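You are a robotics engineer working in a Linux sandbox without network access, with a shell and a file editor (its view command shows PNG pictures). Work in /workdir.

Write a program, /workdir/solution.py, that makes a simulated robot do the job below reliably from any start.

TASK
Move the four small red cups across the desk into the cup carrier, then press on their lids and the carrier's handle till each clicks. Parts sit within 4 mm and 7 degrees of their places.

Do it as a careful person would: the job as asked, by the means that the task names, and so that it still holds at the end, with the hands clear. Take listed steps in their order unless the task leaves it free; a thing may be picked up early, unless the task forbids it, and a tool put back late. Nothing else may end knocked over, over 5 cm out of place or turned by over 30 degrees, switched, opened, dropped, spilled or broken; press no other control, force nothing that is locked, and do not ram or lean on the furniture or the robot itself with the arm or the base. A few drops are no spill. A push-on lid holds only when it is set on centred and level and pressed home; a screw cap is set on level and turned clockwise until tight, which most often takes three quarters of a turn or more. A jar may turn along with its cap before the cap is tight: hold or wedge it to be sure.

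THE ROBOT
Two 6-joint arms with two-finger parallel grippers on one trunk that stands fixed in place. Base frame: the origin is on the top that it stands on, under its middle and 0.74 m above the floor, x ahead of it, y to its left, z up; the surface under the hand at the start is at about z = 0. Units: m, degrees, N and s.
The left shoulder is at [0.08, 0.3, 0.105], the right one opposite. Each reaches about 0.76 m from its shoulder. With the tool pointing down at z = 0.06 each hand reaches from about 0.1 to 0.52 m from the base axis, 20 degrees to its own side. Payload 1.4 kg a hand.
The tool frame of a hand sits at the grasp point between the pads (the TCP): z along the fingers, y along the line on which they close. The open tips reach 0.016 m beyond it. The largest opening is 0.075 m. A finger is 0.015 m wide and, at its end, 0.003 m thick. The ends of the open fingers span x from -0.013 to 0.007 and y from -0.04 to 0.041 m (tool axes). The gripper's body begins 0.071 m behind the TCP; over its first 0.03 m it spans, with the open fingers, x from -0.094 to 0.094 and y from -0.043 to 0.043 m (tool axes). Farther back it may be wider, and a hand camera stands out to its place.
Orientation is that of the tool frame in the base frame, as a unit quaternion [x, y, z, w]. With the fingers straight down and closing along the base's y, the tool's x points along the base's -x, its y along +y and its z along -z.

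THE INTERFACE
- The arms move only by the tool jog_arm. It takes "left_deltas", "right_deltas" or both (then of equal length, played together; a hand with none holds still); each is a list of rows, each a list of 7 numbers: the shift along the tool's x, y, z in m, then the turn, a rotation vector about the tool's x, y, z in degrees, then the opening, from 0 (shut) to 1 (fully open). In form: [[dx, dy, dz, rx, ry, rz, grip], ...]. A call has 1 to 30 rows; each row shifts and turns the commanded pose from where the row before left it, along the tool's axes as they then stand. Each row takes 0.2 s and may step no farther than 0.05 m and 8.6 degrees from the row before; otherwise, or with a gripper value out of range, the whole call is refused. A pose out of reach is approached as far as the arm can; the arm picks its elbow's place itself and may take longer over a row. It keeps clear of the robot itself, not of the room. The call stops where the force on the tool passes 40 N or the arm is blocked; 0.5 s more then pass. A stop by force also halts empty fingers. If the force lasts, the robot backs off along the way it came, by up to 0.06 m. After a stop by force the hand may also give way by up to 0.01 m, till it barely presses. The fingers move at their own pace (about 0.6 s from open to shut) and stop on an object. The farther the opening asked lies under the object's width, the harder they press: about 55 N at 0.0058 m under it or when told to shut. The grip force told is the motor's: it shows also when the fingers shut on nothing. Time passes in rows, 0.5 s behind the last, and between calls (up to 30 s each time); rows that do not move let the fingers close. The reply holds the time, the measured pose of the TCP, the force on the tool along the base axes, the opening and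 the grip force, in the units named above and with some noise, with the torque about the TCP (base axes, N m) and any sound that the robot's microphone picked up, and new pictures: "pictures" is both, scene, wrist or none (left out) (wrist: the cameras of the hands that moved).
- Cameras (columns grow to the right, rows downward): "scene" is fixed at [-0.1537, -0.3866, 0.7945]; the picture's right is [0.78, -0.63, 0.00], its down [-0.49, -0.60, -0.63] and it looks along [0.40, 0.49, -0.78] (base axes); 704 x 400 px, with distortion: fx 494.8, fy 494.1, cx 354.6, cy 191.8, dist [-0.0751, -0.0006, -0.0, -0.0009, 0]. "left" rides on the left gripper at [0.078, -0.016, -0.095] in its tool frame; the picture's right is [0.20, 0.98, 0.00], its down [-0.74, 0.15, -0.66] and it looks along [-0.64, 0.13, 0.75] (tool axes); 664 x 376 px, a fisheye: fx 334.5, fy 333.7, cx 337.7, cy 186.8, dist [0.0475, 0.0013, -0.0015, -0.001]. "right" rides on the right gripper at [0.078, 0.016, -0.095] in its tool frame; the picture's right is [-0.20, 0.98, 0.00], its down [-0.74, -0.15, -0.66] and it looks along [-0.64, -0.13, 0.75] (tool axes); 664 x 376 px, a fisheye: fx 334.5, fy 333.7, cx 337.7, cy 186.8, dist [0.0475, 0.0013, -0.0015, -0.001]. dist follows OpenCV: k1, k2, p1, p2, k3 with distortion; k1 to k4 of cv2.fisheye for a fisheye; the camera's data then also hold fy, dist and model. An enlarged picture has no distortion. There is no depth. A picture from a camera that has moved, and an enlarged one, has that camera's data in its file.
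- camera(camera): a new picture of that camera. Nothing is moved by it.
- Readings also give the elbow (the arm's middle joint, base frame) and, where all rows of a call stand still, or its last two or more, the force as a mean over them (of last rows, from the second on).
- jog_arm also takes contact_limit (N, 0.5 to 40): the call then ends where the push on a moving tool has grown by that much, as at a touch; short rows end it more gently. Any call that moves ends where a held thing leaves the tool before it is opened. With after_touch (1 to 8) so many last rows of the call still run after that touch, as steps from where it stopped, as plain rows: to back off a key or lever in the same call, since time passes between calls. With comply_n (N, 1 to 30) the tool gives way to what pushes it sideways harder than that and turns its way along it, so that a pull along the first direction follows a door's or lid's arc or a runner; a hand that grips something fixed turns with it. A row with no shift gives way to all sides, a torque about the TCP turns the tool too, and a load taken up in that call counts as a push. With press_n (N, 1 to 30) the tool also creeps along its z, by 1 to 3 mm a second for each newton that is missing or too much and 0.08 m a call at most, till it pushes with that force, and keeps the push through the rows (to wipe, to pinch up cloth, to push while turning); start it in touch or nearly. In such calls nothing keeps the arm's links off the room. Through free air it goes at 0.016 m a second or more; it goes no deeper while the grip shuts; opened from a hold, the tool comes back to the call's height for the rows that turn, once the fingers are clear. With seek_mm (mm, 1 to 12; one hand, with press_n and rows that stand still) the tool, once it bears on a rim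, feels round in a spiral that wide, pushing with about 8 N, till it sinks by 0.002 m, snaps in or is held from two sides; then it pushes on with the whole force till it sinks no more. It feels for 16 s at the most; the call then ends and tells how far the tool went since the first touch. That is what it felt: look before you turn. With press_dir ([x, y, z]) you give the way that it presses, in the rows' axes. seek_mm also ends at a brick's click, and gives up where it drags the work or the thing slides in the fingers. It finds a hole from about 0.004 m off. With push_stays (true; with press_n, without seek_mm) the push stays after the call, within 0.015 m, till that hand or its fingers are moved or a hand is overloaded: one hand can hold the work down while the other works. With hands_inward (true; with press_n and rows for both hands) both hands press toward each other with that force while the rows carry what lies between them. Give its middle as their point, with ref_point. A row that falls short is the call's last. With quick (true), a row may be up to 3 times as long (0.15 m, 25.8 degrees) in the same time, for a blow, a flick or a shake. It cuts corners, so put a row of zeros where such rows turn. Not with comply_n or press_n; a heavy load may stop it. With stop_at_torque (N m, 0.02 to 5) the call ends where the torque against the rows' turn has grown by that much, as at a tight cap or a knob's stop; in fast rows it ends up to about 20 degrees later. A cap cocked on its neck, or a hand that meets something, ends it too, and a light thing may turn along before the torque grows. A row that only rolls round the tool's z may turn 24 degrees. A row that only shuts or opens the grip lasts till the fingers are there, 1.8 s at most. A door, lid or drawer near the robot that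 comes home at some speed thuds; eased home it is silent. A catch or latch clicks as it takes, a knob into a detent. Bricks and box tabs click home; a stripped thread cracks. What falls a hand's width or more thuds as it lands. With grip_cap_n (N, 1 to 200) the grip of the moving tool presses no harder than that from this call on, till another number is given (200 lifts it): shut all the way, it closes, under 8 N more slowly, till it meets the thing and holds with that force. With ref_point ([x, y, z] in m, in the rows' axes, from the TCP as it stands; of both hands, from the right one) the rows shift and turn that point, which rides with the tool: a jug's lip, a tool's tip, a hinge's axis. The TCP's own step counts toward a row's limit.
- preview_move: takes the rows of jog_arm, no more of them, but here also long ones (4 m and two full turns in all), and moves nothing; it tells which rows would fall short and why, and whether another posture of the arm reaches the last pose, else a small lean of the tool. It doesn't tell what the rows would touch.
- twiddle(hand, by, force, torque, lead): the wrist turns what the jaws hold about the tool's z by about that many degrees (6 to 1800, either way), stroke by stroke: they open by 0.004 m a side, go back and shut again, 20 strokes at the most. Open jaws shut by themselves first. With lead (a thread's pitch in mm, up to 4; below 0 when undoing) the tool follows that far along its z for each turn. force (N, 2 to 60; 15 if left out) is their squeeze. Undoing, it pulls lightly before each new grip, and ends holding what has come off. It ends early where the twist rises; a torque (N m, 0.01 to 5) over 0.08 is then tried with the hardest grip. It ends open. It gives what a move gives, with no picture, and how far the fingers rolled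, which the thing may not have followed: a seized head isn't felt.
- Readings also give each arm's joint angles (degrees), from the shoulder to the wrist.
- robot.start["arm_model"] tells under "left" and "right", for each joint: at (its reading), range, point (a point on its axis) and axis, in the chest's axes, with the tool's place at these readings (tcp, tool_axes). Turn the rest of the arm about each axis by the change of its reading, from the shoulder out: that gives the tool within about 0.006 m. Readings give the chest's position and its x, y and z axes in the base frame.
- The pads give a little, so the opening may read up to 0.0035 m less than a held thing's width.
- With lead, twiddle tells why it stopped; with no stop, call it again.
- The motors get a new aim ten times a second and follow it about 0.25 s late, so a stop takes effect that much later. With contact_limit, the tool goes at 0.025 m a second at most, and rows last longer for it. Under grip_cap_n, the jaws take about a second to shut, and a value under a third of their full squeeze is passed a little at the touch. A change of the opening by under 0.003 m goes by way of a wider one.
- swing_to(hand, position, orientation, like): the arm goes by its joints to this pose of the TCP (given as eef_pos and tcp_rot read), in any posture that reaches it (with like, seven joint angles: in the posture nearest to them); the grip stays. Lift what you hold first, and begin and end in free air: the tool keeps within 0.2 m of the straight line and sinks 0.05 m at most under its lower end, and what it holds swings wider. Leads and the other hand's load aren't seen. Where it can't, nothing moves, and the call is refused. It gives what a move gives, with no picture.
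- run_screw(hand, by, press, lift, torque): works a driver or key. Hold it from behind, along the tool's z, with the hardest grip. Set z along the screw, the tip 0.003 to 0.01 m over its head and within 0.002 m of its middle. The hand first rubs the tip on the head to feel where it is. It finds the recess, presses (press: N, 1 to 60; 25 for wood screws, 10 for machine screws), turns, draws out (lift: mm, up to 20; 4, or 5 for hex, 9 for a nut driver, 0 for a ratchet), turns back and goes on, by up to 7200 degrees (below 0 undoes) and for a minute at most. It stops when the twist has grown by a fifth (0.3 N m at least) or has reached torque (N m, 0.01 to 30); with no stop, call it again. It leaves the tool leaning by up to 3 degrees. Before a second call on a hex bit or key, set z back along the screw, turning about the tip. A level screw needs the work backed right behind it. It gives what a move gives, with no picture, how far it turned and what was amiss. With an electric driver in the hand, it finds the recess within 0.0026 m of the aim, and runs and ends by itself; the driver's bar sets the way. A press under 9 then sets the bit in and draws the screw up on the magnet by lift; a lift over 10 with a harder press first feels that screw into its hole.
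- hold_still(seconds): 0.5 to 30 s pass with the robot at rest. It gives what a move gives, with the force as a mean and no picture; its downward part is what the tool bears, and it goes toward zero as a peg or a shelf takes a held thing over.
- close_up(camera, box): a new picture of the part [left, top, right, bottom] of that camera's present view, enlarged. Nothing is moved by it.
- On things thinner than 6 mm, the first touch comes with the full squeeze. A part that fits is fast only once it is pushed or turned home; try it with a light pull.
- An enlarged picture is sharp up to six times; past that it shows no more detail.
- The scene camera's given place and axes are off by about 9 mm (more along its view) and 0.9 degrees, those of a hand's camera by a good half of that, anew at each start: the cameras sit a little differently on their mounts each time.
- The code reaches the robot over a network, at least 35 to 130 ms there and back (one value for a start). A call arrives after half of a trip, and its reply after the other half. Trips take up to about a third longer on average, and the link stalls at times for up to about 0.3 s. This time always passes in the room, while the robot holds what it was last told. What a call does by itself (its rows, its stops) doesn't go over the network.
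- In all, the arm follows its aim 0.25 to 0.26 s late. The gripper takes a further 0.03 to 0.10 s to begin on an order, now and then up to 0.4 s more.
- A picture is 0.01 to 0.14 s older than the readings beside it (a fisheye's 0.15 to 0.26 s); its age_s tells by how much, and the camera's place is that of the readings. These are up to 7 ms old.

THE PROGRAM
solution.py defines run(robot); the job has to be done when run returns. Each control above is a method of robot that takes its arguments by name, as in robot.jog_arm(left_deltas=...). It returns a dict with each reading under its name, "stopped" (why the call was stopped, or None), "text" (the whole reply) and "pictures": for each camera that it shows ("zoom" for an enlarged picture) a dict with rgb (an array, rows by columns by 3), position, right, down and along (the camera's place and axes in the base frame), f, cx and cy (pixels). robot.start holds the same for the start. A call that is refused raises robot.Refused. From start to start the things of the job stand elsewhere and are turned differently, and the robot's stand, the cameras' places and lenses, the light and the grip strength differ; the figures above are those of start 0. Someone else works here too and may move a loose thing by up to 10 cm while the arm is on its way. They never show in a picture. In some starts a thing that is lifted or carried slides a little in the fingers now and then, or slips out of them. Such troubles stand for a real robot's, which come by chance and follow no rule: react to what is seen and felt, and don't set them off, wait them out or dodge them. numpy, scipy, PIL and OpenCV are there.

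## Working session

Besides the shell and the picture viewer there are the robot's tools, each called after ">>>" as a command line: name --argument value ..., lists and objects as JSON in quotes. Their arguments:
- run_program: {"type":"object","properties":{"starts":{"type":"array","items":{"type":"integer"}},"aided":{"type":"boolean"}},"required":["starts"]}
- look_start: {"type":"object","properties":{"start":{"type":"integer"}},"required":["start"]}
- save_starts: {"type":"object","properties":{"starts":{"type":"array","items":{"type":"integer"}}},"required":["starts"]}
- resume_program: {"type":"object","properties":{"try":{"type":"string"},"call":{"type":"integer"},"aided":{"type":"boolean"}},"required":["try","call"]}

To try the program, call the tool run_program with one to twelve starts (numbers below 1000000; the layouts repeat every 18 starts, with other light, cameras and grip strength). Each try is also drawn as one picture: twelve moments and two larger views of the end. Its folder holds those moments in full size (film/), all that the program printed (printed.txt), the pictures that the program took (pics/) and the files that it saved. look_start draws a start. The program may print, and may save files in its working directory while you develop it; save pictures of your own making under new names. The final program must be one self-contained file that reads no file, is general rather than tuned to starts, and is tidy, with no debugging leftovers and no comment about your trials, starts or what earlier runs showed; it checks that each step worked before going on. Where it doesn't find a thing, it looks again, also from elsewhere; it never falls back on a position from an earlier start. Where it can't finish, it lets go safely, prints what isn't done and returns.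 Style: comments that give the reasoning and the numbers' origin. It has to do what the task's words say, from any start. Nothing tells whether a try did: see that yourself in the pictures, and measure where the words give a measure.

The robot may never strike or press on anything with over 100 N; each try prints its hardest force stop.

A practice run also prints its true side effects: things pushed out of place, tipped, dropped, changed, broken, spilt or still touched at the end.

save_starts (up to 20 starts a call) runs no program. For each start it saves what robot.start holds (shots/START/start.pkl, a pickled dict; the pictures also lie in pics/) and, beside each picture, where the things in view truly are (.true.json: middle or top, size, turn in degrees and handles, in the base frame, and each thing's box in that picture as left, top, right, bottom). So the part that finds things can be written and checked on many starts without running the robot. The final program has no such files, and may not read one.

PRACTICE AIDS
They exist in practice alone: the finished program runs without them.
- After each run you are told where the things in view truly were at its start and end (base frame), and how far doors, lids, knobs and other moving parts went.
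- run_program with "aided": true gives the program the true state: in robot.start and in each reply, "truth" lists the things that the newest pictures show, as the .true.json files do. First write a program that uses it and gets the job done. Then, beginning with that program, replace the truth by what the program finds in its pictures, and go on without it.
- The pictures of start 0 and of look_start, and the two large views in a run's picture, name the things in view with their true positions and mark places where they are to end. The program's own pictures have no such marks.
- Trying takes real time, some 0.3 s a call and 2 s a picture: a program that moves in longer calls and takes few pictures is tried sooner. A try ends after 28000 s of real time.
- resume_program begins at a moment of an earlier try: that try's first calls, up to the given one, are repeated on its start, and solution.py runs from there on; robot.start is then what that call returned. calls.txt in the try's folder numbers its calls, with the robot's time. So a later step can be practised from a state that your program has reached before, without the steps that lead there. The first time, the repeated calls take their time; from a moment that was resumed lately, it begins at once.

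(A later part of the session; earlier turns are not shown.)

```bash
cd /workdir/dev; wc -l src/*; cat build.sh; cat ed.py; cat src/10_head.py src/20_shapes.py
```

```text
   84 src/10_head.py
  199 src/20_shapes.py
  160 src/30_vision.py
  251 src/40_arm.py
  139 src/50_desk.py
  305 src/60_job.py
 1138 total
#!/bin/bash
cd /workdir; cat dev/src/[0-9]*.py "$@" > solution.py; python3 -c "import ast;ast.parse(open('solution.py').read())"
def sub(f,a,b):
    f='/workdir/dev/src/'+{'A':'40_arm.py','S':'20_shapes.py','V':'30_vision.py','D':'50_desk.py','J':'60_job.py','H':'10_head.py'}[f]
    s=open(f).read(); assert s.count(a)==1,(f,a,s.count(a)); open(f,'w').write(s.replace(a,b))
def cut(f,a,b,new):
    """replace from the start of a up to the start of b"""
    f='/workdir/dev/src/'+{'A':'40_arm.py','S':'20_shapes.py','V':'30_vision.py','D':'50_desk.py','J':'60_job.py','H':'10_head.py'}[f]
    s=open(f).read(); assert s.count(a)==1,(f,a,s.count(a)); i=s.index(a); j=s.index(b,i+1); open(f,'w').write(s[:i]+new+s[j:])
"""Puts four cups into a carrier, clicks their lids on, and clicks the carrier's handle in.

The joints are soft and the readings lie millimetres and degrees off the truth, so no place is
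taken on trust: the hand's camera measures the held part and its seat in one picture, by fitting
their known outlines to the picture's edges, and the hand moves by the difference.
Lengths are in metres, angles in radians unless they are said to be degrees.
"""
import cv2
import numpy as np
from scipy.spatial.transform import Rotation

X, Y, Z = np.eye(3)
DEG = np.pi / 180


class Failed(Exception):
    """A step could not be done; the text says which."""


# ------------------------------------------------------------------------------------ geometry

def length(v):
    return np.linalg.norm(v, axis=-1)


def unit(v):
    return v / (length(v)[..., None] + 1e-12)


def turn(vector):
    """Rotation matrix of a rotation vector."""
    return cv2.Rodrigues(np.asarray(vector, float))[0]


def turn_vector(matrix):
    return Rotation.from_matrix(matrix).as_rotvec()


def swing(a, b):
    """The shortest rotation, as a vector, that lays the unit vector a on b."""
    axis = np.cross(a, b)
    return unit(axis) * np.arctan2(length(axis), a @ b)


def heading(v):
    return np.arctan2(v[1], v[0])


def grid(*axes):
    return np.stack(np.meshgrid(*axes, indexing='ij'), -1).reshape(-1, len(axes))


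def pointing(yaw, pitch):
    """Tool axes with a level closing line and the fingers leaning by pitch toward yaw."""
    return turn(yaw * Z) @ turn((np.pi - pitch) * Y)


class Pose:
    """A place p with axes R (as columns). Calling it takes points from its frame to the outer one."""

    def __init__(self, p=(0, 0, 0), R=np.eye(3)):
        self.p, self.R = np.array(p, float), np.array(R, float)

    def __call__(self, points):
        return points @ self.R.T + self.p

    def __matmul__(self, other):
        return Pose(self(other.p), self.R @ other.R)

    def inverse(self):
        return Pose(-self.p @ self.R, self.R.T)

    def moved(self, shift, rotation=(0, 0, 0)):
        """Shifted, and turned about its own origin, both in the outer frame's axes."""
        return Pose(self.p + shift, turn(rotation) @ self.R)

    def less(self, other):
        """The shift and the rotation vector that take the other pose to this one."""
        return np.r_[self.p - other.p, turn_vector(self.R @ other.R.T)]

    def tilt(self):
        return np.arccos(np.clip(self.R[2, 2], -1, 1))


# -------------------------------------------------------------------------------------- shapes
# Sizes of the kit's parts and of the fingers, measured in enlarged pictures. A part's origin is
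# the middle of its foot. outline(eye) gives points on its visible edges, the outward normals there
# and the colour cue that falls off across each; solid(points) tells which points lie within it.

DARK, RED, ORANGE, GREY, HIDDEN = range(5)
MAT = 0.010                # top of the mat; the bare desk is at 0


def edge(eye, points, tangents, outward, cue, bulge=0.0):
    """One stretch of outline; bulge is the radius to which the edge is rounded."""
    normals = unit(np.cross(tangents, points - eye))
    normals *= np.sign((normals * outward).sum(-1))[:, None]
    return points + bulge * normals, normals, np.full(len(points), cue)


def ring(eye, centre, radius, cue, bulge=0.0, count=48, facing=1):
    angle = (np.arange(count) + 0.5) * 2 * np.pi / count
    out = np.c_[np.cos(angle), np.sin(angle), 0 * angle]
    return edge(eye, centre + radius * out, np.cross(Z, out), facing * out, cue, bulge)


def line(eye, a, b, outward, cue, step=0.004):
    count = max(2, round(length(np.subtract(b, a)) / step))
    share = (np.arange(count)[:, None] + 0.5) / count
    return edge(eye, a + share * np.subtract(b, a), np.subtract(b, a), outward, cue)


def hoops(*sizes):
    """Eight points on each of these circles (radius, z)."""
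    return np.array([(r * np.cos(a), r * np.sin(a), z) for r, z in sizes for a in np.arange(8) * np.pi / 4])


def joined(stretches):
    return tuple(np.concatenate(column) for column in zip(*stretches))


class Cup:
    name, cue, radius, height = 'cup', RED, 0.0295, 0.076
    lean, support = 0.04, 0.6
    hull, gaps, squeeze = hoops((0.022, 0), (0.026, 0.038), (0.03, 0.076)), (0.042, 0.06), 6
    entry = 0.0335
    rim, foot, flare = 0.02845, 0.02065, 0.1048      # middle of the rolled rim; wall r = foot + flare z

    def outline(self, eye):
        # The wall's two sides as seen from the eye are where its tangent planes touch the cone.
        cosine = np.clip((self.foot + self.flare * eye[2]) / max(length(eye[:2]), 1e-6), -1, 1)
        points, normals, cues = ring(eye, (self.height - 0.001) * Z, self.rim, GREY, 0.001, 64)
        # Between them the rim is seen against the wall, so there it is the red that ends.
        near = unit(points[:, :2]) @ unit(eye[:2]) > cosine + 0.1
        normals[near], cues[near] = -normals[near], RED
        # The red print begins 2.3 mm above the foot.
        stretches = [(points, normals, cues), ring(eye, 0.0023 * Z, 0.0209, RED)]
        for angle in heading(eye) + np.array([-1, 1]) * np.arccos(cosine):
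            out = turn(angle * Z) @ X
            stretches.append(line(eye, *[(self.foot + self.flare * z) * out + z * Z for z in (0.006, 0.068)], out, RED))
        return joined(stretches)

    def solid(self, points):
        z = points[..., 2]
        return length(points[..., :2]) < np.interp(z, (0, 0.074), (0.0204, 0.0281), 0, 0)


class Lid:
    name, cue, radius, height = 'lid', DARK, 0.031, 0.016
    lean, support = 0.15, 0.78                       # it may lie aslant on the mat's edge
    hull, gaps, squeeze = hoops((0.031, 0), (0.026, 0.016)), (0.046, 0.064), 30
    entry = 0.006
    rings = ((0.0305, 0.0005, 0.0005), (0.0287, 0.0046, 0.002), (0.0237, 0.0139, 0.002))  # r, z, bulge

    def outline(self, eye):
        return joined([ring(eye, z * Z, r, DARK, bulge, 64) for r, z, bulge in self.rings])

    def solid(self, points):
        z = points[..., 2]
        radius = np.interp(z, (0, 0.005, 0.0066, 0.0145, 0.0158), (0.0308, 0.0305, 0.0275, 0.0254, 0.0237), 0, 0)
        return length(points[..., :2]) < radius


class Handle:
    """A flat part in its x-z plane: a loop on a stem, which ends in the tab that clicks."""
    name, cue, radius, height = 'handle', ORANGE, 0.036, 0.118
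    lean, support = 0.05, 0.55
    hull = np.vstack([grid((-0.012, 0.012), (0,), (0, 0.04)), grid((-0.036, 0.036), (0,), (0.08, 0.118))])
    gaps, squeeze = (0.0025, 0.012), 200
    entry = 0.018
    # Slabs with rounded corners: half width, half thickness, bottom, top, corner radius.
    tab, stem = (0.0079, 0.0024, 0, 0.0182, 0), (0.0118, 0.0035, 0.0182, 0.085, 0)
    loop, window = (0.0359, 0.0035, 0.081, 0.118, 0.008), (0.0265, 0.0035, 0.090, 0.109, 0.003)

    def __init__(self, free):
        self.slabs = [self.stem, self.loop] + [self.tab] * free       # the tab shows only out of a slot

    def outline(self, eye):
        stretches = []
        for slab in (*self.slabs, self.window):
            (width, half, low, top, corner), sign = slab, -1 if slab is self.window else 1
            middle, inner = (low + top) / 2 * Z, np.array([width - corner, 0, (top - low) / 2 - corner])
            for out, along in ((X, Z), (-X, Z), (Z, X), (-Z, X)):
                side, reach = middle + out * (inner + corner), along * inner
                stretches += [line(eye, side - reach + half * face, side + reach + half * face, sign * out + face,
                                   ORANGE, 0.003) for face in (-Y, Y)]
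            # Seen edge on, it ends where the line of sight grazes a corner.
            for quarter in grid((-1, 1), (0,), (-1, 1)) if sign > 0 else ():
                centre = middle + quarter * inner
                out = unit(np.cross(Y, centre - eye))
                out *= np.sign(out @ quarter)
                if (out * quarter >= 0).all():
                    point = centre + corner * out
                    stretches.append(line(eye, point - 0.8 * half * Y, point + 0.8 * half * Y, out, ORANGE, 0.0008))
        return joined(stretches)

    def solid(self, points):
        def within(width, half, low, top, corner):
            x = np.maximum(np.abs(points[..., 0]) - width + corner, 0)
            z = np.maximum(np.abs(points[..., 2] - (low + top) / 2) - (top - low) / 2 + corner, 0)
            return (np.abs(points[..., 1]) < half) & (np.hypot(x, z) <= corner)
        return np.any([within(*slab) for slab in self.slabs], 0) & ~within(*self.window)


class Carrier:
    """The top plate with four holes and the slot (along x), and the parts that sit in it so far."""
    name, cue, radius, height = 'carrier', GREY, 0.082, 0.037
    lean, support = 0.05, 0.6
    holes = grid((-0.0431, 0.0431), (-0.0431, 0.0431), (0.0035,))     # where the cups' feet rest
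    hole_radius, corner, slot = 0.0243, 0.016, (0.008, 0.0025)

    def __init__(self):
        self.parts = []                        # (shape, place of its foot)

    def outline(self, eye):
        top, straight = self.height * Z, self.radius - self.corner
        stretches = [ring(eye, hole * (1, 1, 0) + top, self.hole_radius, GREY, count=32, facing=-1)
                     for hole in self.holes]
        for out, along in ((X, Y), (-X, Y), (Y, X), (-Y, X)):
            middle = top + self.radius * out
            stretches.append(line(eye, middle - straight * along, middle + straight * along, out, GREY, 0.007))
            middle, reach = top + out * (*self.slot, 0), 0.8 * along * (*self.slot, 0)
            stretches.append(line(eye, middle - reach, middle + reach, out, DARK, 0.002))
        for shape, place in self.parts:
            points, normals, cues = shape.outline(eye - place)
            above = points[:, 2] + place[2] > self.height
            stretches.append((points[above] + place, normals[above], cues[above]))
        return joined(stretches)

    def solid(self, points):
        inside = np.zeros(points.shape[:-1], bool)
        for shape, place in self.parts:
            inside |= shape.solid(points - place)
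        return inside


class Squeezed:
    """A held part: the fingers narrow a paper cup along its y axis, by up to a tenth."""

    def __init__(self, shape, width):
        self.shape = FREE_HANDLE if shape is HANDLE else shape
        self.cue, self.height, self.scale = shape.cue, shape.height, np.array([1, width, 1])

    def outline(self, eye):
        points, normals, cues = self.shape.outline(eye / self.scale)
        return points * self.scale, unit(normals / self.scale), cues

    def solid(self, points):
        return self.shape.solid(points / self.scale)


class Fingers:
    """Both fingers in the tool frame. Columns: z, x of the back edge, thickness."""
    cue, height, front = DARK, 0.0, 0.0065
    table = np.array([(16, -7.2, 2.4), (13, -9.6, 2.9), (8, -14.3, 3.8), (0, -20.7, 5.2), (-10, -27.3, 7),
                      (-20, -33.9, 11), (-30, -55, 21), (-43, -94, 28)]) / 1000

    def __init__(self, gap):
        self.gap = gap

    def corners(self, side):
        """The corners of one finger's cross sections: inner back, outer front, inner front, outer back."""
        z, back, thick = self.table.T
        inner, outer = side * self.gap / 2 + 0 * z, side * (self.gap / 2 + thick)
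        front = self.front + 0 * z
        return [np.c_[x, y, z] for x, y in ((back, inner), (front, outer), (front, inner), (back, outer))]

    def outline(self, eye):
        stretches = []
        for side in (-1, 1):
            inner, outer, front, _ = self.corners(side)
            stretches += [line(eye, inner[i], inner[i + 1], -side * Y - X, DARK, 0.003) for i in range(5)]
            stretches += [line(eye, outer[i], outer[i + 1], side * Y, DARK, 0.003) for i in range(4)]
            stretches.append(line(eye, front[0], outer[0], Z, DARK))
        return joined(stretches)

    def solid(self, points):
        return np.zeros(points.shape[:-1], bool)


CUP, LID, HANDLE, FREE_HANDLE = Cup(), Lid(), Handle(free=False), Handle(free=True)
```

```bash
cd /workdir/dev; cat src/30_vision.py
```

```text
# -------------------------------------------------------------------------------------- vision

def camera_pose(picture):
    axes = np.array([picture['right'], picture['down'], picture['along']]).T
    return Pose(picture['position'], Rotation.from_matrix(axes).as_matrix())


class View:
    """A picture with its camera's pose, in which known shapes are searched for and measured."""

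    def __init__(self, picture, pose):
        self.pose, self.lens, self.dist = pose, picture.get('model'), picture.get('dist')
        self.focal = np.array([picture['f'], picture.get('fy', picture['f'])])
        self.centre = np.array([picture['cx'], picture['cy']])
        self.rgb = cv2.GaussianBlur(picture['rgb'].astype(np.float32), (0, 0), 0.8)
        r, g, b = cv2.split(self.rgb)
        most, least = np.maximum(np.maximum(r, g), b), np.minimum(np.minimum(r, g), b)
        # The cues are ratios, so that exposure drops out, scaled to change by about 1 across a good edge.
        self.cues = np.dstack([-np.log(most + 10) / 0.7, np.maximum(r - g, 0) / (r + g + 20) / 0.4,
                               np.clip(np.minimum(2 * (g - b), r - g - 0.7 * b) / (r + 20) / 0.25, 0, 1),
                               np.clip(1.6 - (most - least) / (most + 10) / 0.2, 0, 1), 0 * r])
        self.cues[[0, -1], :, HIDDEN] = self.cues[:, [0, -1], HIDDEN] = 1
        # The level from which a cue counts as that colour; black is half as bright as the brighter parts.
        self.least = {DARK: np.percentile(self.cues[::4, ::4, DARK], 25) + 1, RED: 0.8, ORANGE: 0.6, GREY: 0.6}

    def pixels(self, points):
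        c = (points - self.pose.p) @ self.pose.R
        u = c[..., :2] / np.maximum(c[..., 2:], 1e-4)
        r2, k = (u * u).sum(-1, keepdims=True) + 1e-12, self.dist
        if self.lens == 'fisheye':
            angle = np.arctan(np.sqrt(r2))
            u = u * angle / np.sqrt(r2) * np.polyval([*k[::-1], 1], angle * angle)
        elif self.lens:
            u = u * np.polyval([k[4], k[1], k[0], 1], np.minimum(r2, 2))
        return u * self.focal + self.centre

    def cues_at(self, points):
        rows, columns = self.rgb.shape[:2]
        u = np.clip(self.pixels(points) + 0.5, 0, (columns - 1, rows - 1)).astype(int)
        return self.cues[u[..., 1], u[..., 0]]

    def hide(self, points, margin=4):
        """Marks as hidden what lies behind the hull of these points, and margin pixels round it."""
        points = points[(points - self.pose.p) @ self.pose.R[:, 2] > 0.01]
        if len(points) > 2:
            hull = cv2.convexHull(np.clip(self.pixels(points), -4000, 4000).astype(np.int32))
            mask = np.zeros(self.rgb.shape[:2], np.uint8)
            cv2.fillConvexPoly(mask, hull, 1)
            cv2.polylines(mask, [hull], True, 1, 2 * margin + 1)
            self.cues[mask > 0, HIDDEN] = 1

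    def outline(self, shape, pose):
        """The shape's outline in the outer frame, less what the shape itself covers."""
        eye = pose.inverse()(self.pose.p)
        points, normals, cues = shape.outline(eye)
        steps = np.r_[0.0005:0.012:0.001, 0.012:0.13:0.003][:, None, None]
        beside, sight = points + 0.0002 * normals, unit(eye - points)
        shown = ~shape.solid(beside + steps * sight).any(0)
        if shape.cue in (DARK, ORANGE):        # all of one colour: an edge also needs a free background
            shown &= ~shape.solid(beside - steps * sight).any(0)
        return pose(points[shown]), normals[shown] @ pose.R.T, cues[shown]

    def contrast(self, points, normals, cues, reach):
        """How well (0..1) the picture changes as it should across each point, and whether it shows."""
        inner, outer = self.cues_at(points - reach * normals), self.cues_at(points + reach * normals)
        drop = inner - outer
        drop[..., GREY] = inner[..., GREY] * np.minimum(4 * np.abs(drop[..., DARK]) + drop[..., GREY], 1)
        value = np.clip(drop[..., np.arange(len(cues)), cues], 0, 1)
        return value, inner[..., HIDDEN] + outer[..., HIDDEN] == 0

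    def match(self, shape, pose, shifts, reach):
        """A score (0..1) for each shift of the shape; what is hidden counts as a poor match."""
        outline = self.outline(shape, pose)
        points, normals, cues = (column[::max(1, len(column) // 50)] for column in outline)
        value, shown = self.contrast(points + shifts[:, None], normals, cues, reach)
        return np.where(shown, value, 0.25).mean(1)

    def edges(self, points, normals, cues, width):
        """For each point: pixels to the best edge within width, pixels per metre, found, shown."""
        at = self.pixels(points)
        along = unit(self.pixels(points + 1e-4 * np.cross(normals, points - self.pose.p)) - at)
        across = along[:, ::-1] * (1, -1)
        scale = ((self.pixels(points + 1e-5 * normals) - at) * across).sum(1) / 1e-5
        across, scale = across * np.sign(scale)[:, None], np.abs(scale)
        offsets = np.arange(-width - 1, width + 1.01, 0.5)
        path = (at[:, None] + offsets[:, None] * across[:, None]).astype(np.float32)
        profile = sum(cv2.remap(self.rgb, path + side * along[:, None].astype(np.float32), None,
                                cv2.INTER_LINEAR, borderMode=cv2.BORDER_REPLICATE) for side in (-1, 0, 1)) / 3
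        slope = length(profile[:, 2:] - profile[:, :-2])
        before, here, after = slope[:, :-2], slope[:, 1:-1], slope[:, 2:]
        offsets, step = offsets[2:-2], normals / scale[:, None]
        value, shown = self.contrast(points + offsets[:, None, None] * step, step, cues, 1.8)
        peaks = here * (here >= before) * (here > after) * (here > 2) * ((value > 0.12) & shown).T
        best = np.arange(len(at)), np.argmax(peaks * np.exp(-0.5 * (offsets / width) ** 2), 1)
        # A parabola through the three samples round the peak places the edge between pixels.
        fraction = 0.25 * (before - after)[best] / np.minimum((before - 2 * here + after)[best], -1e-9)
        found = peaks[best] > 0
        return np.where(found, offsets[best[1]] + fraction, 0), scale, found, shown[len(offsets) // 2]

    def fit(self, shape, guess, spread, search=0.0, axes=np.eye(3)):
        """The shape's pose near a guess whose error has the spreads (along the axes, and about them).

        The result also tells the share of the visible outline that lies on edges (support), the share
        of the outline that is visible (seen) and the spreads that are left.
        """
        spread, pose = np.asarray(spread, float), guess
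        if search:
            sight = unit(guess.p + shape.height / 2 * Z - self.pose.p)
            side = unit(np.cross(sight, X + Y + Z))
            steps = np.linspace(-search, search, 19)
            shifts = grid(steps, steps, steps[1::4]) @ np.array([side, np.cross(sight, side), sight])
            score = self.match(shape, guess, shifts, max(search / 9, 0.001))
            pose = guess.moved(shifts[np.argmax(score - 0.01 * length(shifts @ axes / spread[:3]) ** 2)])
        for width in (7, 5, 3, 2, 2):
            points, normals, cues = self.outline(shape, pose)
            offset, scale, found, shown = self.edges(points, normals, cues, width)
            slopes = scale[:, None] * np.c_[normals @ axes, np.cross(points - pose.p, normals) @ axes] * spread
            drift = np.r_[(pose.p - guess.p) @ axes, turn_vector(pose.R @ guess.R.T) @ axes] / spread
            change = np.zeros(6)
            for softness in (0.6, 0.4, 0.25, 0.25):
                weight = found / (1 + ((offset - slopes @ change) / (softness * width)) ** 2) ** 2
                normal = slopes.T @ (slopes * weight[:, None]) + np.eye(6)
                change = np.linalg.solve(normal, slopes.T @ (weight * offset) - drift)
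            pose = pose.moved(*(change * spread).reshape(2, 3) @ axes.T)
        pose.support = (found & shown & (np.abs(offset - slopes @ change) < 1)).sum() / max(shown.sum(), 1)
        pose.merit = weight.sum() / max(shown.sum(), 1)
        pose.seen, pose.spread = shown.mean(), spread * np.sqrt(np.diag(np.linalg.inv(normal)))
        return pose

    def coloured(self, shape, pose):
        """Whether the shape's own colour lies just within its outline."""
        points, normals, cues = self.outline(shape, pose)
        inner = self.cues_at((points - 0.003 * normals)[cues == shape.cue])
        levels = inner[inner[:, HIDDEN] == 0, shape.cue]
        return len(levels) > 5 and np.percentile(levels, 75) > self.least[shape.cue]

    def find(self, shape, area, z, yaws=(0,)):
        """All things of this shape that stand in the area (x, x, y, y) at about height z, best first."""
        shifts = grid(*[np.arange(-0.03, 0.031, 0.004)] * 2, (0,))
        hits = []
        for tile in grid(*(np.arange(low + 0.03, high + 0.03, 0.064) for low, high in (area[:2], area[2:])), (z,)):
            cues = self.cues_at(tile + shifts + 0.6 * shape.height * Z)
            if not (cues[cues[:, HIDDEN] == 0, shape.cue] > self.least[shape.cue]).any():
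                continue
            for yaw in yaws:
                pose = Pose(tile, turn(yaw * Z))
                score = self.match(shape, pose, shifts, 0.004)
                hits.append((score.max(), pose.moved(shifts[np.argmax(score)])))
        tried, things = [], []
        for score, pose in sorted(hits, key=lambda hit: -hit[0])[:24]:
            if score < 0.42 or any(length((pose.p - p)[:2]) < 0.02 for p in tried):
                continue
            tried.append(pose.p)
            pose = self.fit(shape, pose, (0.01, 0.01, 0.008, shape.lean, shape.lean, 0.1), 0.008)
            if (pose.support > shape.support and pose.seen > 0.45 and self.coloured(shape, pose)
                    and all(length((pose.p - other.p)[:2]) > 1.5 * shape.radius for other in things)):
                things.append(pose)
        return things
```

```bash
cd /workdir/dev; cat src/40_arm.py
```

```text
# ----------------------------------------------------------------------------------------- arm

class Arm:
    """One arm with its hand and camera. Its poses are the readings, corrected by what the camera saw."""
    joints = [0, 1, 3, 4, 5, 6]                # the third joint of the readings does not move
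    opening = 0.075
    reversal = np.array([0.5, 1.5, 1.0, 0.6, 0.4, 0.2])      # how much a joint's turning back is shunned
    # Half the gears' play, measured against the camera. Gravity takes it up in the joints that it loads.
    backlash = np.array([0.15, 0.03, 0.02, 0.03, 0.1, 0.06]) * DEG

    def __init__(self, robot, side):
        self.robot, self.side = robot, side
        model, chest = robot.start['arm_model'][side], np.array(robot.start['chest position'])
        self.zero, self.limits = (np.radians(np.array(model[key])[self.joints]) for key in ('at', 'range'))
        self.pivots = np.array(model['point'])[self.joints] + chest
        self.axes = unit(np.array(model['axis'])[self.joints])
        self.tool = Pose(model['tcp'] + chest, Rotation.from_matrix(np.array(model['tool_axes']).T).as_matrix())
        self.base = self.pivots[0] * (1, 1, 0)
        self.lead = np.zeros(6)                # command less reading, for each joint
        self.friction = np.ones(6)             # as a multiple of the usual; learnt from the moves
        self.bend = np.zeros(3)                # truth less reading, for the three wrist joints
        self.offset = np.zeros(3)              # truth less reading, for the tool's place
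        self.play = np.zeros(6)                # link less motor, for each joint
        self.went = np.zeros(6)                # by how much each joint turned in the last call
        self.grip, self.load, self.held, self.width, self.clicks = 1.0, None, None, 1.0, 0
        self.awake = False                     # whether its camera is calibrated
        self.read(robot.start)
        self.mount = self.given_mount = self.reading.inverse() @ camera_pose(robot.start['pictures'][side])

    # Kinematics.

    def chain(self, angles):
        """The tool's pose at these joint angles, and its Jacobian."""
        frame, axes, pivots = Pose(), [], []
        for axis, pivot, angle in zip(self.axes, self.pivots, angles - self.zero):
            axes.append(frame.R @ axis)
            pivots.append(frame(pivot))
            rotation = turn(axis * angle)
            frame = frame @ Pose(pivot - rotation @ pivot, rotation)
        tool = frame @ self.tool
        return tool, np.vstack([np.cross(axes, tool.p - pivots).T, np.transpose(axes)])

    def solve(self, pose, angles=None, margin=2.5 * DEG):
        """Joint angles that bring the tool to this pose, or None if it is out of reach."""
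        angles = self.zero if angles is None else angles
        for _ in range(25):
            tool, jacobian = self.chain(angles)
            tool = self.corrected(tool, jacobian)
            error = pose.less(tool)
            if length(error) < 3e-5:
                within = (angles > self.limits[:, 0] + margin) & (angles < self.limits[:, 1] - margin)
                return angles if within.all() and 40 * DEG < angles[2] < 150 * DEG else None
            step = np.linalg.solve(jacobian.T @ jacobian + 1e-5 * np.eye(6), jacobian.T @ error)
            angles = angles + step / max(1, np.abs(step).max() / 0.4)
        return None

    def corrected(self, tool, jacobian, way=1):
        return tool.moved(way * self.offset, way * jacobian[3:, 3:] @ self.bend)

    def bearing(self, point):
        return heading(point - self.base)

    def reachable(self, pose, angles=None):
        """The pose, with the fingers leaning outward as far as the wrist's limit asks, and its angles."""
        axis = turn(self.bearing(pose.p) * Z) @ -Y
        for lean in np.arange(0, 45, 1.5) * DEG:
            leaning = pose.moved(0, lean * axis)
            solution = self.solve(leaning, angles)
            if solution is not None:
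                return leaning, solution
        raise Failed(f'the {self.side} hand cannot reach {pose.p.round(3)}')

    def between(self, a, b, share):
        """A pose on the straight line; the hand turns with the arm, so that the wrist stays in range."""
        p = a.p + share * (b.p - a.p)
        first, last = (turn(-self.bearing(end.p) * Z) @ end.R for end in (a, b))
        return Pose(p, turn(self.bearing(p) * Z) @ turn(share * turn_vector(last @ first.T)) @ first)

    # Readings and pictures.

    def read(self, reply):
        def value(name):
            return np.array(reply[f'{self.side}_{name}'], float)
        self.reading = Pose(value('eef_pos'), Rotation.from_quat(value('tcp_rot')).as_matrix())
        self.angles = np.radians(value('joint angles')[self.joints])
        self.gap, self.force = float(value('finger_gap')), value('contact_force')
        self.jacobian = self.chain(self.angles)[1]
        self.clicks += any(sound in str(reply.get('heard')) for sound in ('click', 'snap'))
        return reply

    @property
    def pose(self):
        return self.corrected(self.reading.moved(*(self.jacobian @ self.play).reshape(2, 3)), self.jacobian)

    def snapshot(self):
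        picture = self.robot.camera(camera=self.side)['pictures'][self.side]
        self.reading = camera_pose(picture) @ self.given_mount.inverse()
        return picture, self.reading.moved(*(self.jacobian @ self.play).reshape(2, 3)), self.jacobian, self.gap

    def view(self, snapshot=None):
        """What the hand's camera sees, with the hand itself masked."""
        picture, reading, jacobian, gap = snapshot or self.snapshot()
        tool = self.corrected(reading, jacobian)
        view = View(picture, tool @ self.mount)
        for side in (-1, 1):
            corners = np.array(Fingers(gap).corners(side))
            for section in range(corners.shape[1] - 1):
                view.hide(tool(corners[:, section:section + 2].reshape(-1, 3)))
        view.hide(tool(grid((-0.094, -0.04, 0.007), np.linspace(-0.07, 0.07, 5), (-0.08, -0.069))))
        return view

    def calibrate(self, snapshots):
        """Finds how the camera really sits, from the open fingers in pictures with different backgrounds."""
        picture = dict(snapshots[0][0], rgb=np.max([snapshot[0]['rgb'] for snapshot in snapshots], 0))
        fingers = View(picture, self.mount).fit(Fingers(snapshots[0][3]), Pose(), [0.005] * 3 + [0.006] * 3, 0.013)
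        if fingers.support < 0.6:
            raise Failed(f'the {self.side} camera does not show its fingers')
        self.mount, self.awake = fingers.inverse() @ self.mount, True

    def anchor(self, seen, place):
        """Corrects the readings so that a level thing, seen at that pose, is level and at this place."""
        before = self.pose
        self.bend += np.linalg.solve(self.jacobian[3:, 3:], swing(seen.R[:, 2], Z))
        seen = self.pose @ before.inverse() @ seen
        shift = np.where(np.isnan(place), 0, place - seen.p)
        self.offset += shift
        return seen.moved(shift)

    # Moves.

    def slack(self, point):
        """How far friction lets each joint trail its command; the shoulder's grows with the reach."""
        shoulder = max(2.5 * length((point - self.base)[:2]), 0.35)
        return np.array([0.25, shoulder, 0.75, 0.55, 0.45, 0.5]) * DEG * self.friction

    def jog(self, rows, **options):
        """Plays rows of shift and turn; tells whether they ran to their end."""
        before, rows = self.reading, [[*map(float, row), self.grip] for row in rows]
        for first in range(0, len(rows), 30):
            reply = self.read(self.robot.jog_arm(**{f'{self.side}_deltas': rows[first:first + 30]}, **options))
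            if reply['stopped'] or 'out of reach' in reply['text']:
                self.lead = np.zeros(6)
                return False
        self.went = np.linalg.solve(self.jacobian, self.reading.less(before))
        self.lead = self.lead - self.went
        self.play = np.clip(self.play - self.went, -self.backlash, self.backlash)
        return True

    def wait(self, rows, **options):
        return self.jog([np.zeros(6)] * rows, **options)

    def move(self, *corners, step=0.03, touch=False):
        """Goes through these poses in straight lines, slowing at each; tells whether it ran to its end.

        With touch the last pose may lie beyond a stop: the soft joints turn the rest of the way into
        a push of about 0.7 N a millimetre, which lasts till the next move.
        """
        start, play, rows = self.pose, self.play, []
        command = self.reading.moved(*(self.jacobian @ self.lead).reshape(2, 3))
        lead = np.clip(self.lead, -self.slack(start.p), self.slack(start.p))
        # The model's angles differ a little from the read ones, so the path is taken from the model alone.
        solution = self.solve(start, self.angles, -5 * DEG)
        angles = moved_to = self.angles if solution is None else solution
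        for corner in corners:
            corner = self.reachable(corner, angles)[0]
            size = max(length(corner.p - start.p) / step, length(corner.less(start)[3:]) / (5 * DEG))
            count = int(np.ceil(1.3 * size + 0.5 * (size > 0.3) + 1e-6))
            for share in np.arange(1, count + 1) / count:
                share -= 0.5 * np.sin(2 * np.pi * share) / (2 * np.pi)
                pose, angles = self.reachable(self.between(start, corner, share), angles)
                # Each joint's command runs ahead by its slack, in the direction in which it goes.
                moving, way = np.abs(angles - moved_to) > 0.1 * DEG, np.sign(angles - moved_to)
                lead = np.where(moving, way * self.slack(pose.p), lead)
                play = np.where(moving, -way * self.backlash, play)
                moved_to = np.where(moving, angles, moved_to)
                jacobian = self.chain(angles)[1]
                aim = self.corrected(pose, jacobian, -1).moved(*(jacobian @ (lead - play)).reshape(2, 3))
                # A row may step 0.05 m and 8.6 degrees at the most.
                parts = int(max(length(aim.p - command.p) / 0.048, length(aim.less(command)[3:]) / (8.3 * DEG))) + 1
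                for left in range(parts, 0, -1):
                    change = command.inverse() @ aim
                    shift, rotation = change.p / left, turn_vector(change.R) / left
                    rows.append(np.r_[shift, rotation / DEG])
                    command = command @ Pose(shift, turn(rotation))
            start = corner
        done = self.jog(rows + [np.zeros(6)])
        if done:
            self.play = play if len(corners) > 1 else self.play
            self.lead = lead + touch * np.linalg.solve(self.jacobian, start.less(self.pose))
        return done

    def nudge(self, error, jacobian):
        """One small step against an error that is scaled, like the Jacobian, by what is tolerated.

        A joint that turns back must first cross its dead band, which is known only roughly. So the step
        uses as few joints as will do, prefers those that go on as they went, and falls a little short.
        """
        options = []
        for used in grid(*[(False, True)] * 6)[1:]:
            part, step = jacobian[:, used] * DEG, np.zeros(6)
            step[used] = np.linalg.solve(part.T @ part + 0.3 * np.eye(used.sum()), part.T @ error) * DEG
            cost = length(error - jacobian @ step) ** 2 + 0.15 * used.sum() + self.reversal @ (step * self.lead < 0)
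            options.append((cost, step))
        step = min(options, key=lambda option: option[0])[1]
        way, slack, was = np.sign(step), self.slack(self.reading.p), self.lead
        back = way * was < 0
        ahead = np.where(back, slack - 0.12 * DEG, np.maximum(slack, way * was + 0.06 * DEG * (way * was > slack)))
        self.lead = np.where(way != 0, step + self.play + way * (ahead + self.backlash), was)
        row = (self.jacobian @ (self.lead - was)).reshape(2, 3) @ self.reading.R / 2
        if not self.jog([np.r_[row[0], row[1] / DEG]] * 2 + [np.zeros(6)]):
            return False
        # A joint that has moved stands at the edge of its band, which tells how wide that is.
        went = way * self.went > 0.07 * DEG
        self.friction *= np.where(went, np.clip(way * self.lead / slack, 0.5, 1.8) ** 0.2, 1)
        self.friction = np.clip(self.friction, 0.4, 2.5)
        self.lead = np.where(went, way * self.slack(self.reading.p), self.lead)
        return True

    def settle(self, pose, within, point=np.zeros(3), height=0.0015):
        """Goes to a pose nearby and makes up for what friction leaves at a point of the tool frame."""
        pose = self.reachable(pose, self.angles)[0]
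        if length(pose(point) - self.pose(point)) > 0.005 or length(pose.less(self.pose)[3:]) > 2.5 * DEG:
            if not self.move(pose, step=0.01):
                return False
        # Height and turns matter less than the place over the desk.
        tolerance = np.array([within, within, height, 1.2 * DEG, 1.2 * DEG, 1.8 * DEG])
        for _ in range(5):
            now, jacobian = self.pose, self.jacobian.copy()
            error = np.r_[pose(point) - now(point), pose.less(now)[3:]] / tolerance
            if length(error) < 1.4:
                break
            jacobian[:3] += np.cross(jacobian[3:].T, now.R @ point).T
            if not self.nudge(error, jacobian / tolerance[:, None]):
                return False
        return True

    def fingers(self, gap, **options):
        self.grip = float(np.clip(gap / self.opening, 0, 1))
        self.wait(3, **options)

    def cloud(self, gap, loaded=True):
        """Points on the hand, its camera and its load, in the tool frame, for keeping clear of things."""
        fingers = np.array([Fingers(gap).corners(side) for side in (-1, 1)])
        points = [fingers.reshape(-1, 3), (fingers[:, :2] + fingers[:, 2:]).reshape(-1, 3) / 2,
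                  grid(np.linspace(-0.094, 0.006, 6), np.linspace(-0.045, 0.045, 5), (-0.06,)),
                  self.mount.p + grid((-0.04, -0.01, 0.018), (-0.012, 0.012), (-0.005, 0.011))]
        # The wrist is a round body whose axis runs 0.044 m behind the fingers.
        points.append(hoops((0.035, -0.08), (0.035, -0.13), (0.035, -0.18)) - 0.044 * X)
        return np.vstack(points + [self.held(self.load.hull)] if self.load and loaded else points)
```

```bash
cd /workdir/dev; cat src/50_desk.py
```

```text
# ---------------------------------------------------------------------------------------- desk

class Desk:
    """What is known of the things on the desk, and the ways and grasps that keep clear of them."""
    area = (-0.02, 0.62, -0.30, 0.58)          # what the arms can reach of it: x, x, y, y
    robot = [(0, 0, 0.055, 1.0), (0.06, 0.3, 0.05, 0.2), (0.06, -0.3, 0.05, 0.2)]    # mast and arms' feet

    def __init__(self):
        self.carrier, self.at, self.home = Carrier(), None, None
        self.loose = {CUP: [], LID: [], HANDLE: []}

    def fixtures(self, points):
        """Distance to the leaflet and to the next kit, which stand fixed about the carrier's first place.

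        The leaflet is a sloping board 0.42 m wide whose foot is 0.21 m behind the carrier; the next
        kit's parts, up to 0.055 m high, begin 0.31 m to its right.
        """
        x, y, z = np.moveaxis(points - self.home * (1, 1, 0), -1, 0)
        leaflet = np.maximum((0.21 + 0.5 * z - x) * 0.89, np.abs(y - 0.015) - 0.22)
        return np.minimum(leaflet, np.max([y + 0.31, -0.06 - x, z - 0.055], 0))

    def may_hold(self, point):
        """Whether a loose thing can stand there: not in the carrier, on the robot or in the leaflet's print."""
        return (np.abs(self.at.inverse()(point)[:2]).max() > self.carrier.radius + 0.012
                and all(length(point[:2] - post[:2]) > post[2] + 0.015 for post in self.robot)
                and self.fixtures(point * (1, 1, 0)) > 0)

    def note(self, view, shape, area=None, trusted=True):
        """Enters the things of this shape that the view shows, and returns them."""
        yaws = np.arange(0, 180, 20) * DEG if shape is HANDLE else (0,)
        found = [pose for pose in view.find(shape, area or self.area, MAT, yaws) if self.may_hold(pose.p)]
        for pose in found:
            same = [old for old in self.loose[shape] if length((old.p - pose.p)[:2]) < 0.045]
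            if trusted or not same:
                self.loose[shape] = [old for old in self.loose[shape] if old not in same] + [pose]
        return found

    def forget(self, shape, point):
        self.loose[shape] = [old for old in self.loose[shape] if length((old.p - point)[:2]) > 0.045]

    def posts(self, without=None):
        """Everything in the way as upright cylinders (x, y, radius, top), but for what stands at a point."""
        things = [(shape, pose) for shape, poses in self.loose.items() for pose in poses]
        posts = list(self.robot)
        if self.at:
            things += [(shape, self.at @ Pose(place)) for shape, place in self.carrier.parts]
            posts += [(*p[:2], 0.04, MAT + self.carrier.height) for p in self.at(grid(*[(-0.047, 0, 0.047)] * 2, (0,)))]
        for shape, pose in things:
            if without is not None and length((pose.p - without)[:2]) < 0.03:
                continue
            if shape is HANDLE:
                posts += [(*p[:2], 0.008, pose.p[2] + shape.height) for p in pose(grid(np.linspace(-0.03, 0.03, 7), (0,), (0,)))]
            else:
                posts.append((*pose.p[:2], shape.radius, pose.p[2] + shape.height))
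        return np.array(posts)

    def clearance(self, points, without=None):
        posts = self.posts(without)
        beside = length(points[:, None, :2] - posts[:, :2]) - posts[:, 2]
        above = points[:, 2:] - posts[:, 3]
        gaps = np.where((beside > 0) & (above > 0), np.hypot(beside, above), np.maximum(beside, above))
        return min(gaps.min(), self.fixtures(points).min()) if self.at else gaps.min()

    def route(self, arm, goal):
        """Corners of a way up, across and down to the goal: the shortest that clears everything by 0.02 m."""
        start, cloud, options = arm.pose, arm.cloud(arm.gap), []
        middle = arm.between(start, goal, 0.5)
        outward = turn(arm.bearing(middle.p) * Z) @ X
        lowest = max(start.p[2], goal.p[2])
        for top in np.arange(lowest, max(lowest, 0.23) + 0.005, 0.02):
            for bow in (0, -0.05, -0.1, 0.05):
                corners = [start, middle.moved(bow * outward), goal] if bow else [start, goal]
                try:
                    corners = [arm.reachable(pose.moved((top - pose.p[2]) * Z), arm.angles)[0] for pose in corners]
                except Failed:
                    continue
                legs = list(zip(corners, corners[1:]))
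                poses = [arm.between(a, b, share) for a, b in legs for share in np.linspace(0, 1, 13)]
                clear = min(self.clearance(pose(cloud)) for pose in poses)
                cost = sum(length(b.p - a.p) for a, b in legs) + 2 * top + 30 * max(0.02 - clear, 0)
                options.append((cost, corners))
                if clear >= 0.02:
                    break
            if options and clear >= 0.02:
                break
        if not options:
            raise Failed(f'the {arm.side} hand has no way to {goal.p.round(3)}')
        corners = min(options, key=lambda option: option[0])[1]
        # A rise or a descent of a few millimetres is made on the way across.
        return corners[int(corners[0].p[2] - start.p[2] < 0.004):-1] + [corners[-1]] * int(
            corners[-1].p[2] - goal.p[2] > 0.004) + [goal]

    def grasp(self, arm, shape, thing, seat=None):
        """The best way for this arm to hold the thing, and to bring it to the seat (in the carrier's frame).

        Returns the hand's clearance and the tool's pose in the thing's frame, or None for it.
        """
        cloud, options, frame = arm.cloud(arm.opening, loaded=False), [], gripping_frame(shape, thing)
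        bearing = arm.bearing(thing.p)
        yaws = (0, np.pi) if shape is HANDLE else bearing + np.arange(-90, 91, 15) * DEG
        for pitch, yaw in grid((10, 15, 20, 25, 30), yaws):
            hold = pinch(shape, yaw, pitch * DEG)
            tool = frame @ hold
            clear = min(self.clearance(tool(cloud) + rise * Z, thing.p) for rise in (0, 0.03))
            aside = np.arccos(np.cos(heading(-tool.R[:, 0]) - bearing)) / DEG
            # On a lid that lies aslant the closing line should be level, or a finger lands on the mat.
            slant = abs(tool.R[2, 1]) / DEG
            cost = abs(pitch - 14) / 5 + aside / 30 + slant / 2 - 1000 * min(clear, 0.015)
            options.append((cost, clear, hold, pitch * DEG))
        for _, clear, hold, pitch in sorted(options, key=lambda option: option[0]):
            poses = [(frame @ hold).moved(rise * Z) for rise in (0, 0.03)]
            if seat is not None and shape is not HANDLE:
                place = self.at(seat) + (shape.entry + 0.015) * Z
                poses.append(Pose(place) @ pinch(shape, arm.bearing(place), pitch - 2 * DEG))
            if all(arm.solve(pose) is not None for pose in poses):
                return clear, hold
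        return -1, None


def gripping_frame(shape, thing):
    """A thing's pose; for a round one without its spin, which the camera cannot see."""
    return thing if shape is HANDLE else Pose(thing.p, turn(swing(Z, thing.R[:, 2])))


def pinch(shape, yaw, pitch):
    """The tool's pose in the frame of a thing that it holds."""
    if shape is CUP:
        # The rim is the widest part; it lies 18 mm above the fingertips, in the middle of the pads.
        point, height = np.array([-0.005, 0, -0.002]), CUP.height
    elif shape is LID:
        # The skirt is only 6 mm high, so the tips go down to the desk; they touch 3 mm before they seem to.
        point, height = np.array([0.001, 0, 0.013]), 0.003 + 0.003 * np.cos(pitch) + 0.0055 * np.sin(pitch)
    else:
        # The pads lie across both bars of the loop, so that it cannot swing.
        point, height = np.array([-0.004, 0, 0]), 0.083
    axes = pointing(yaw, pitch)
    return Pose(height * Z - axes @ point, axes)
```

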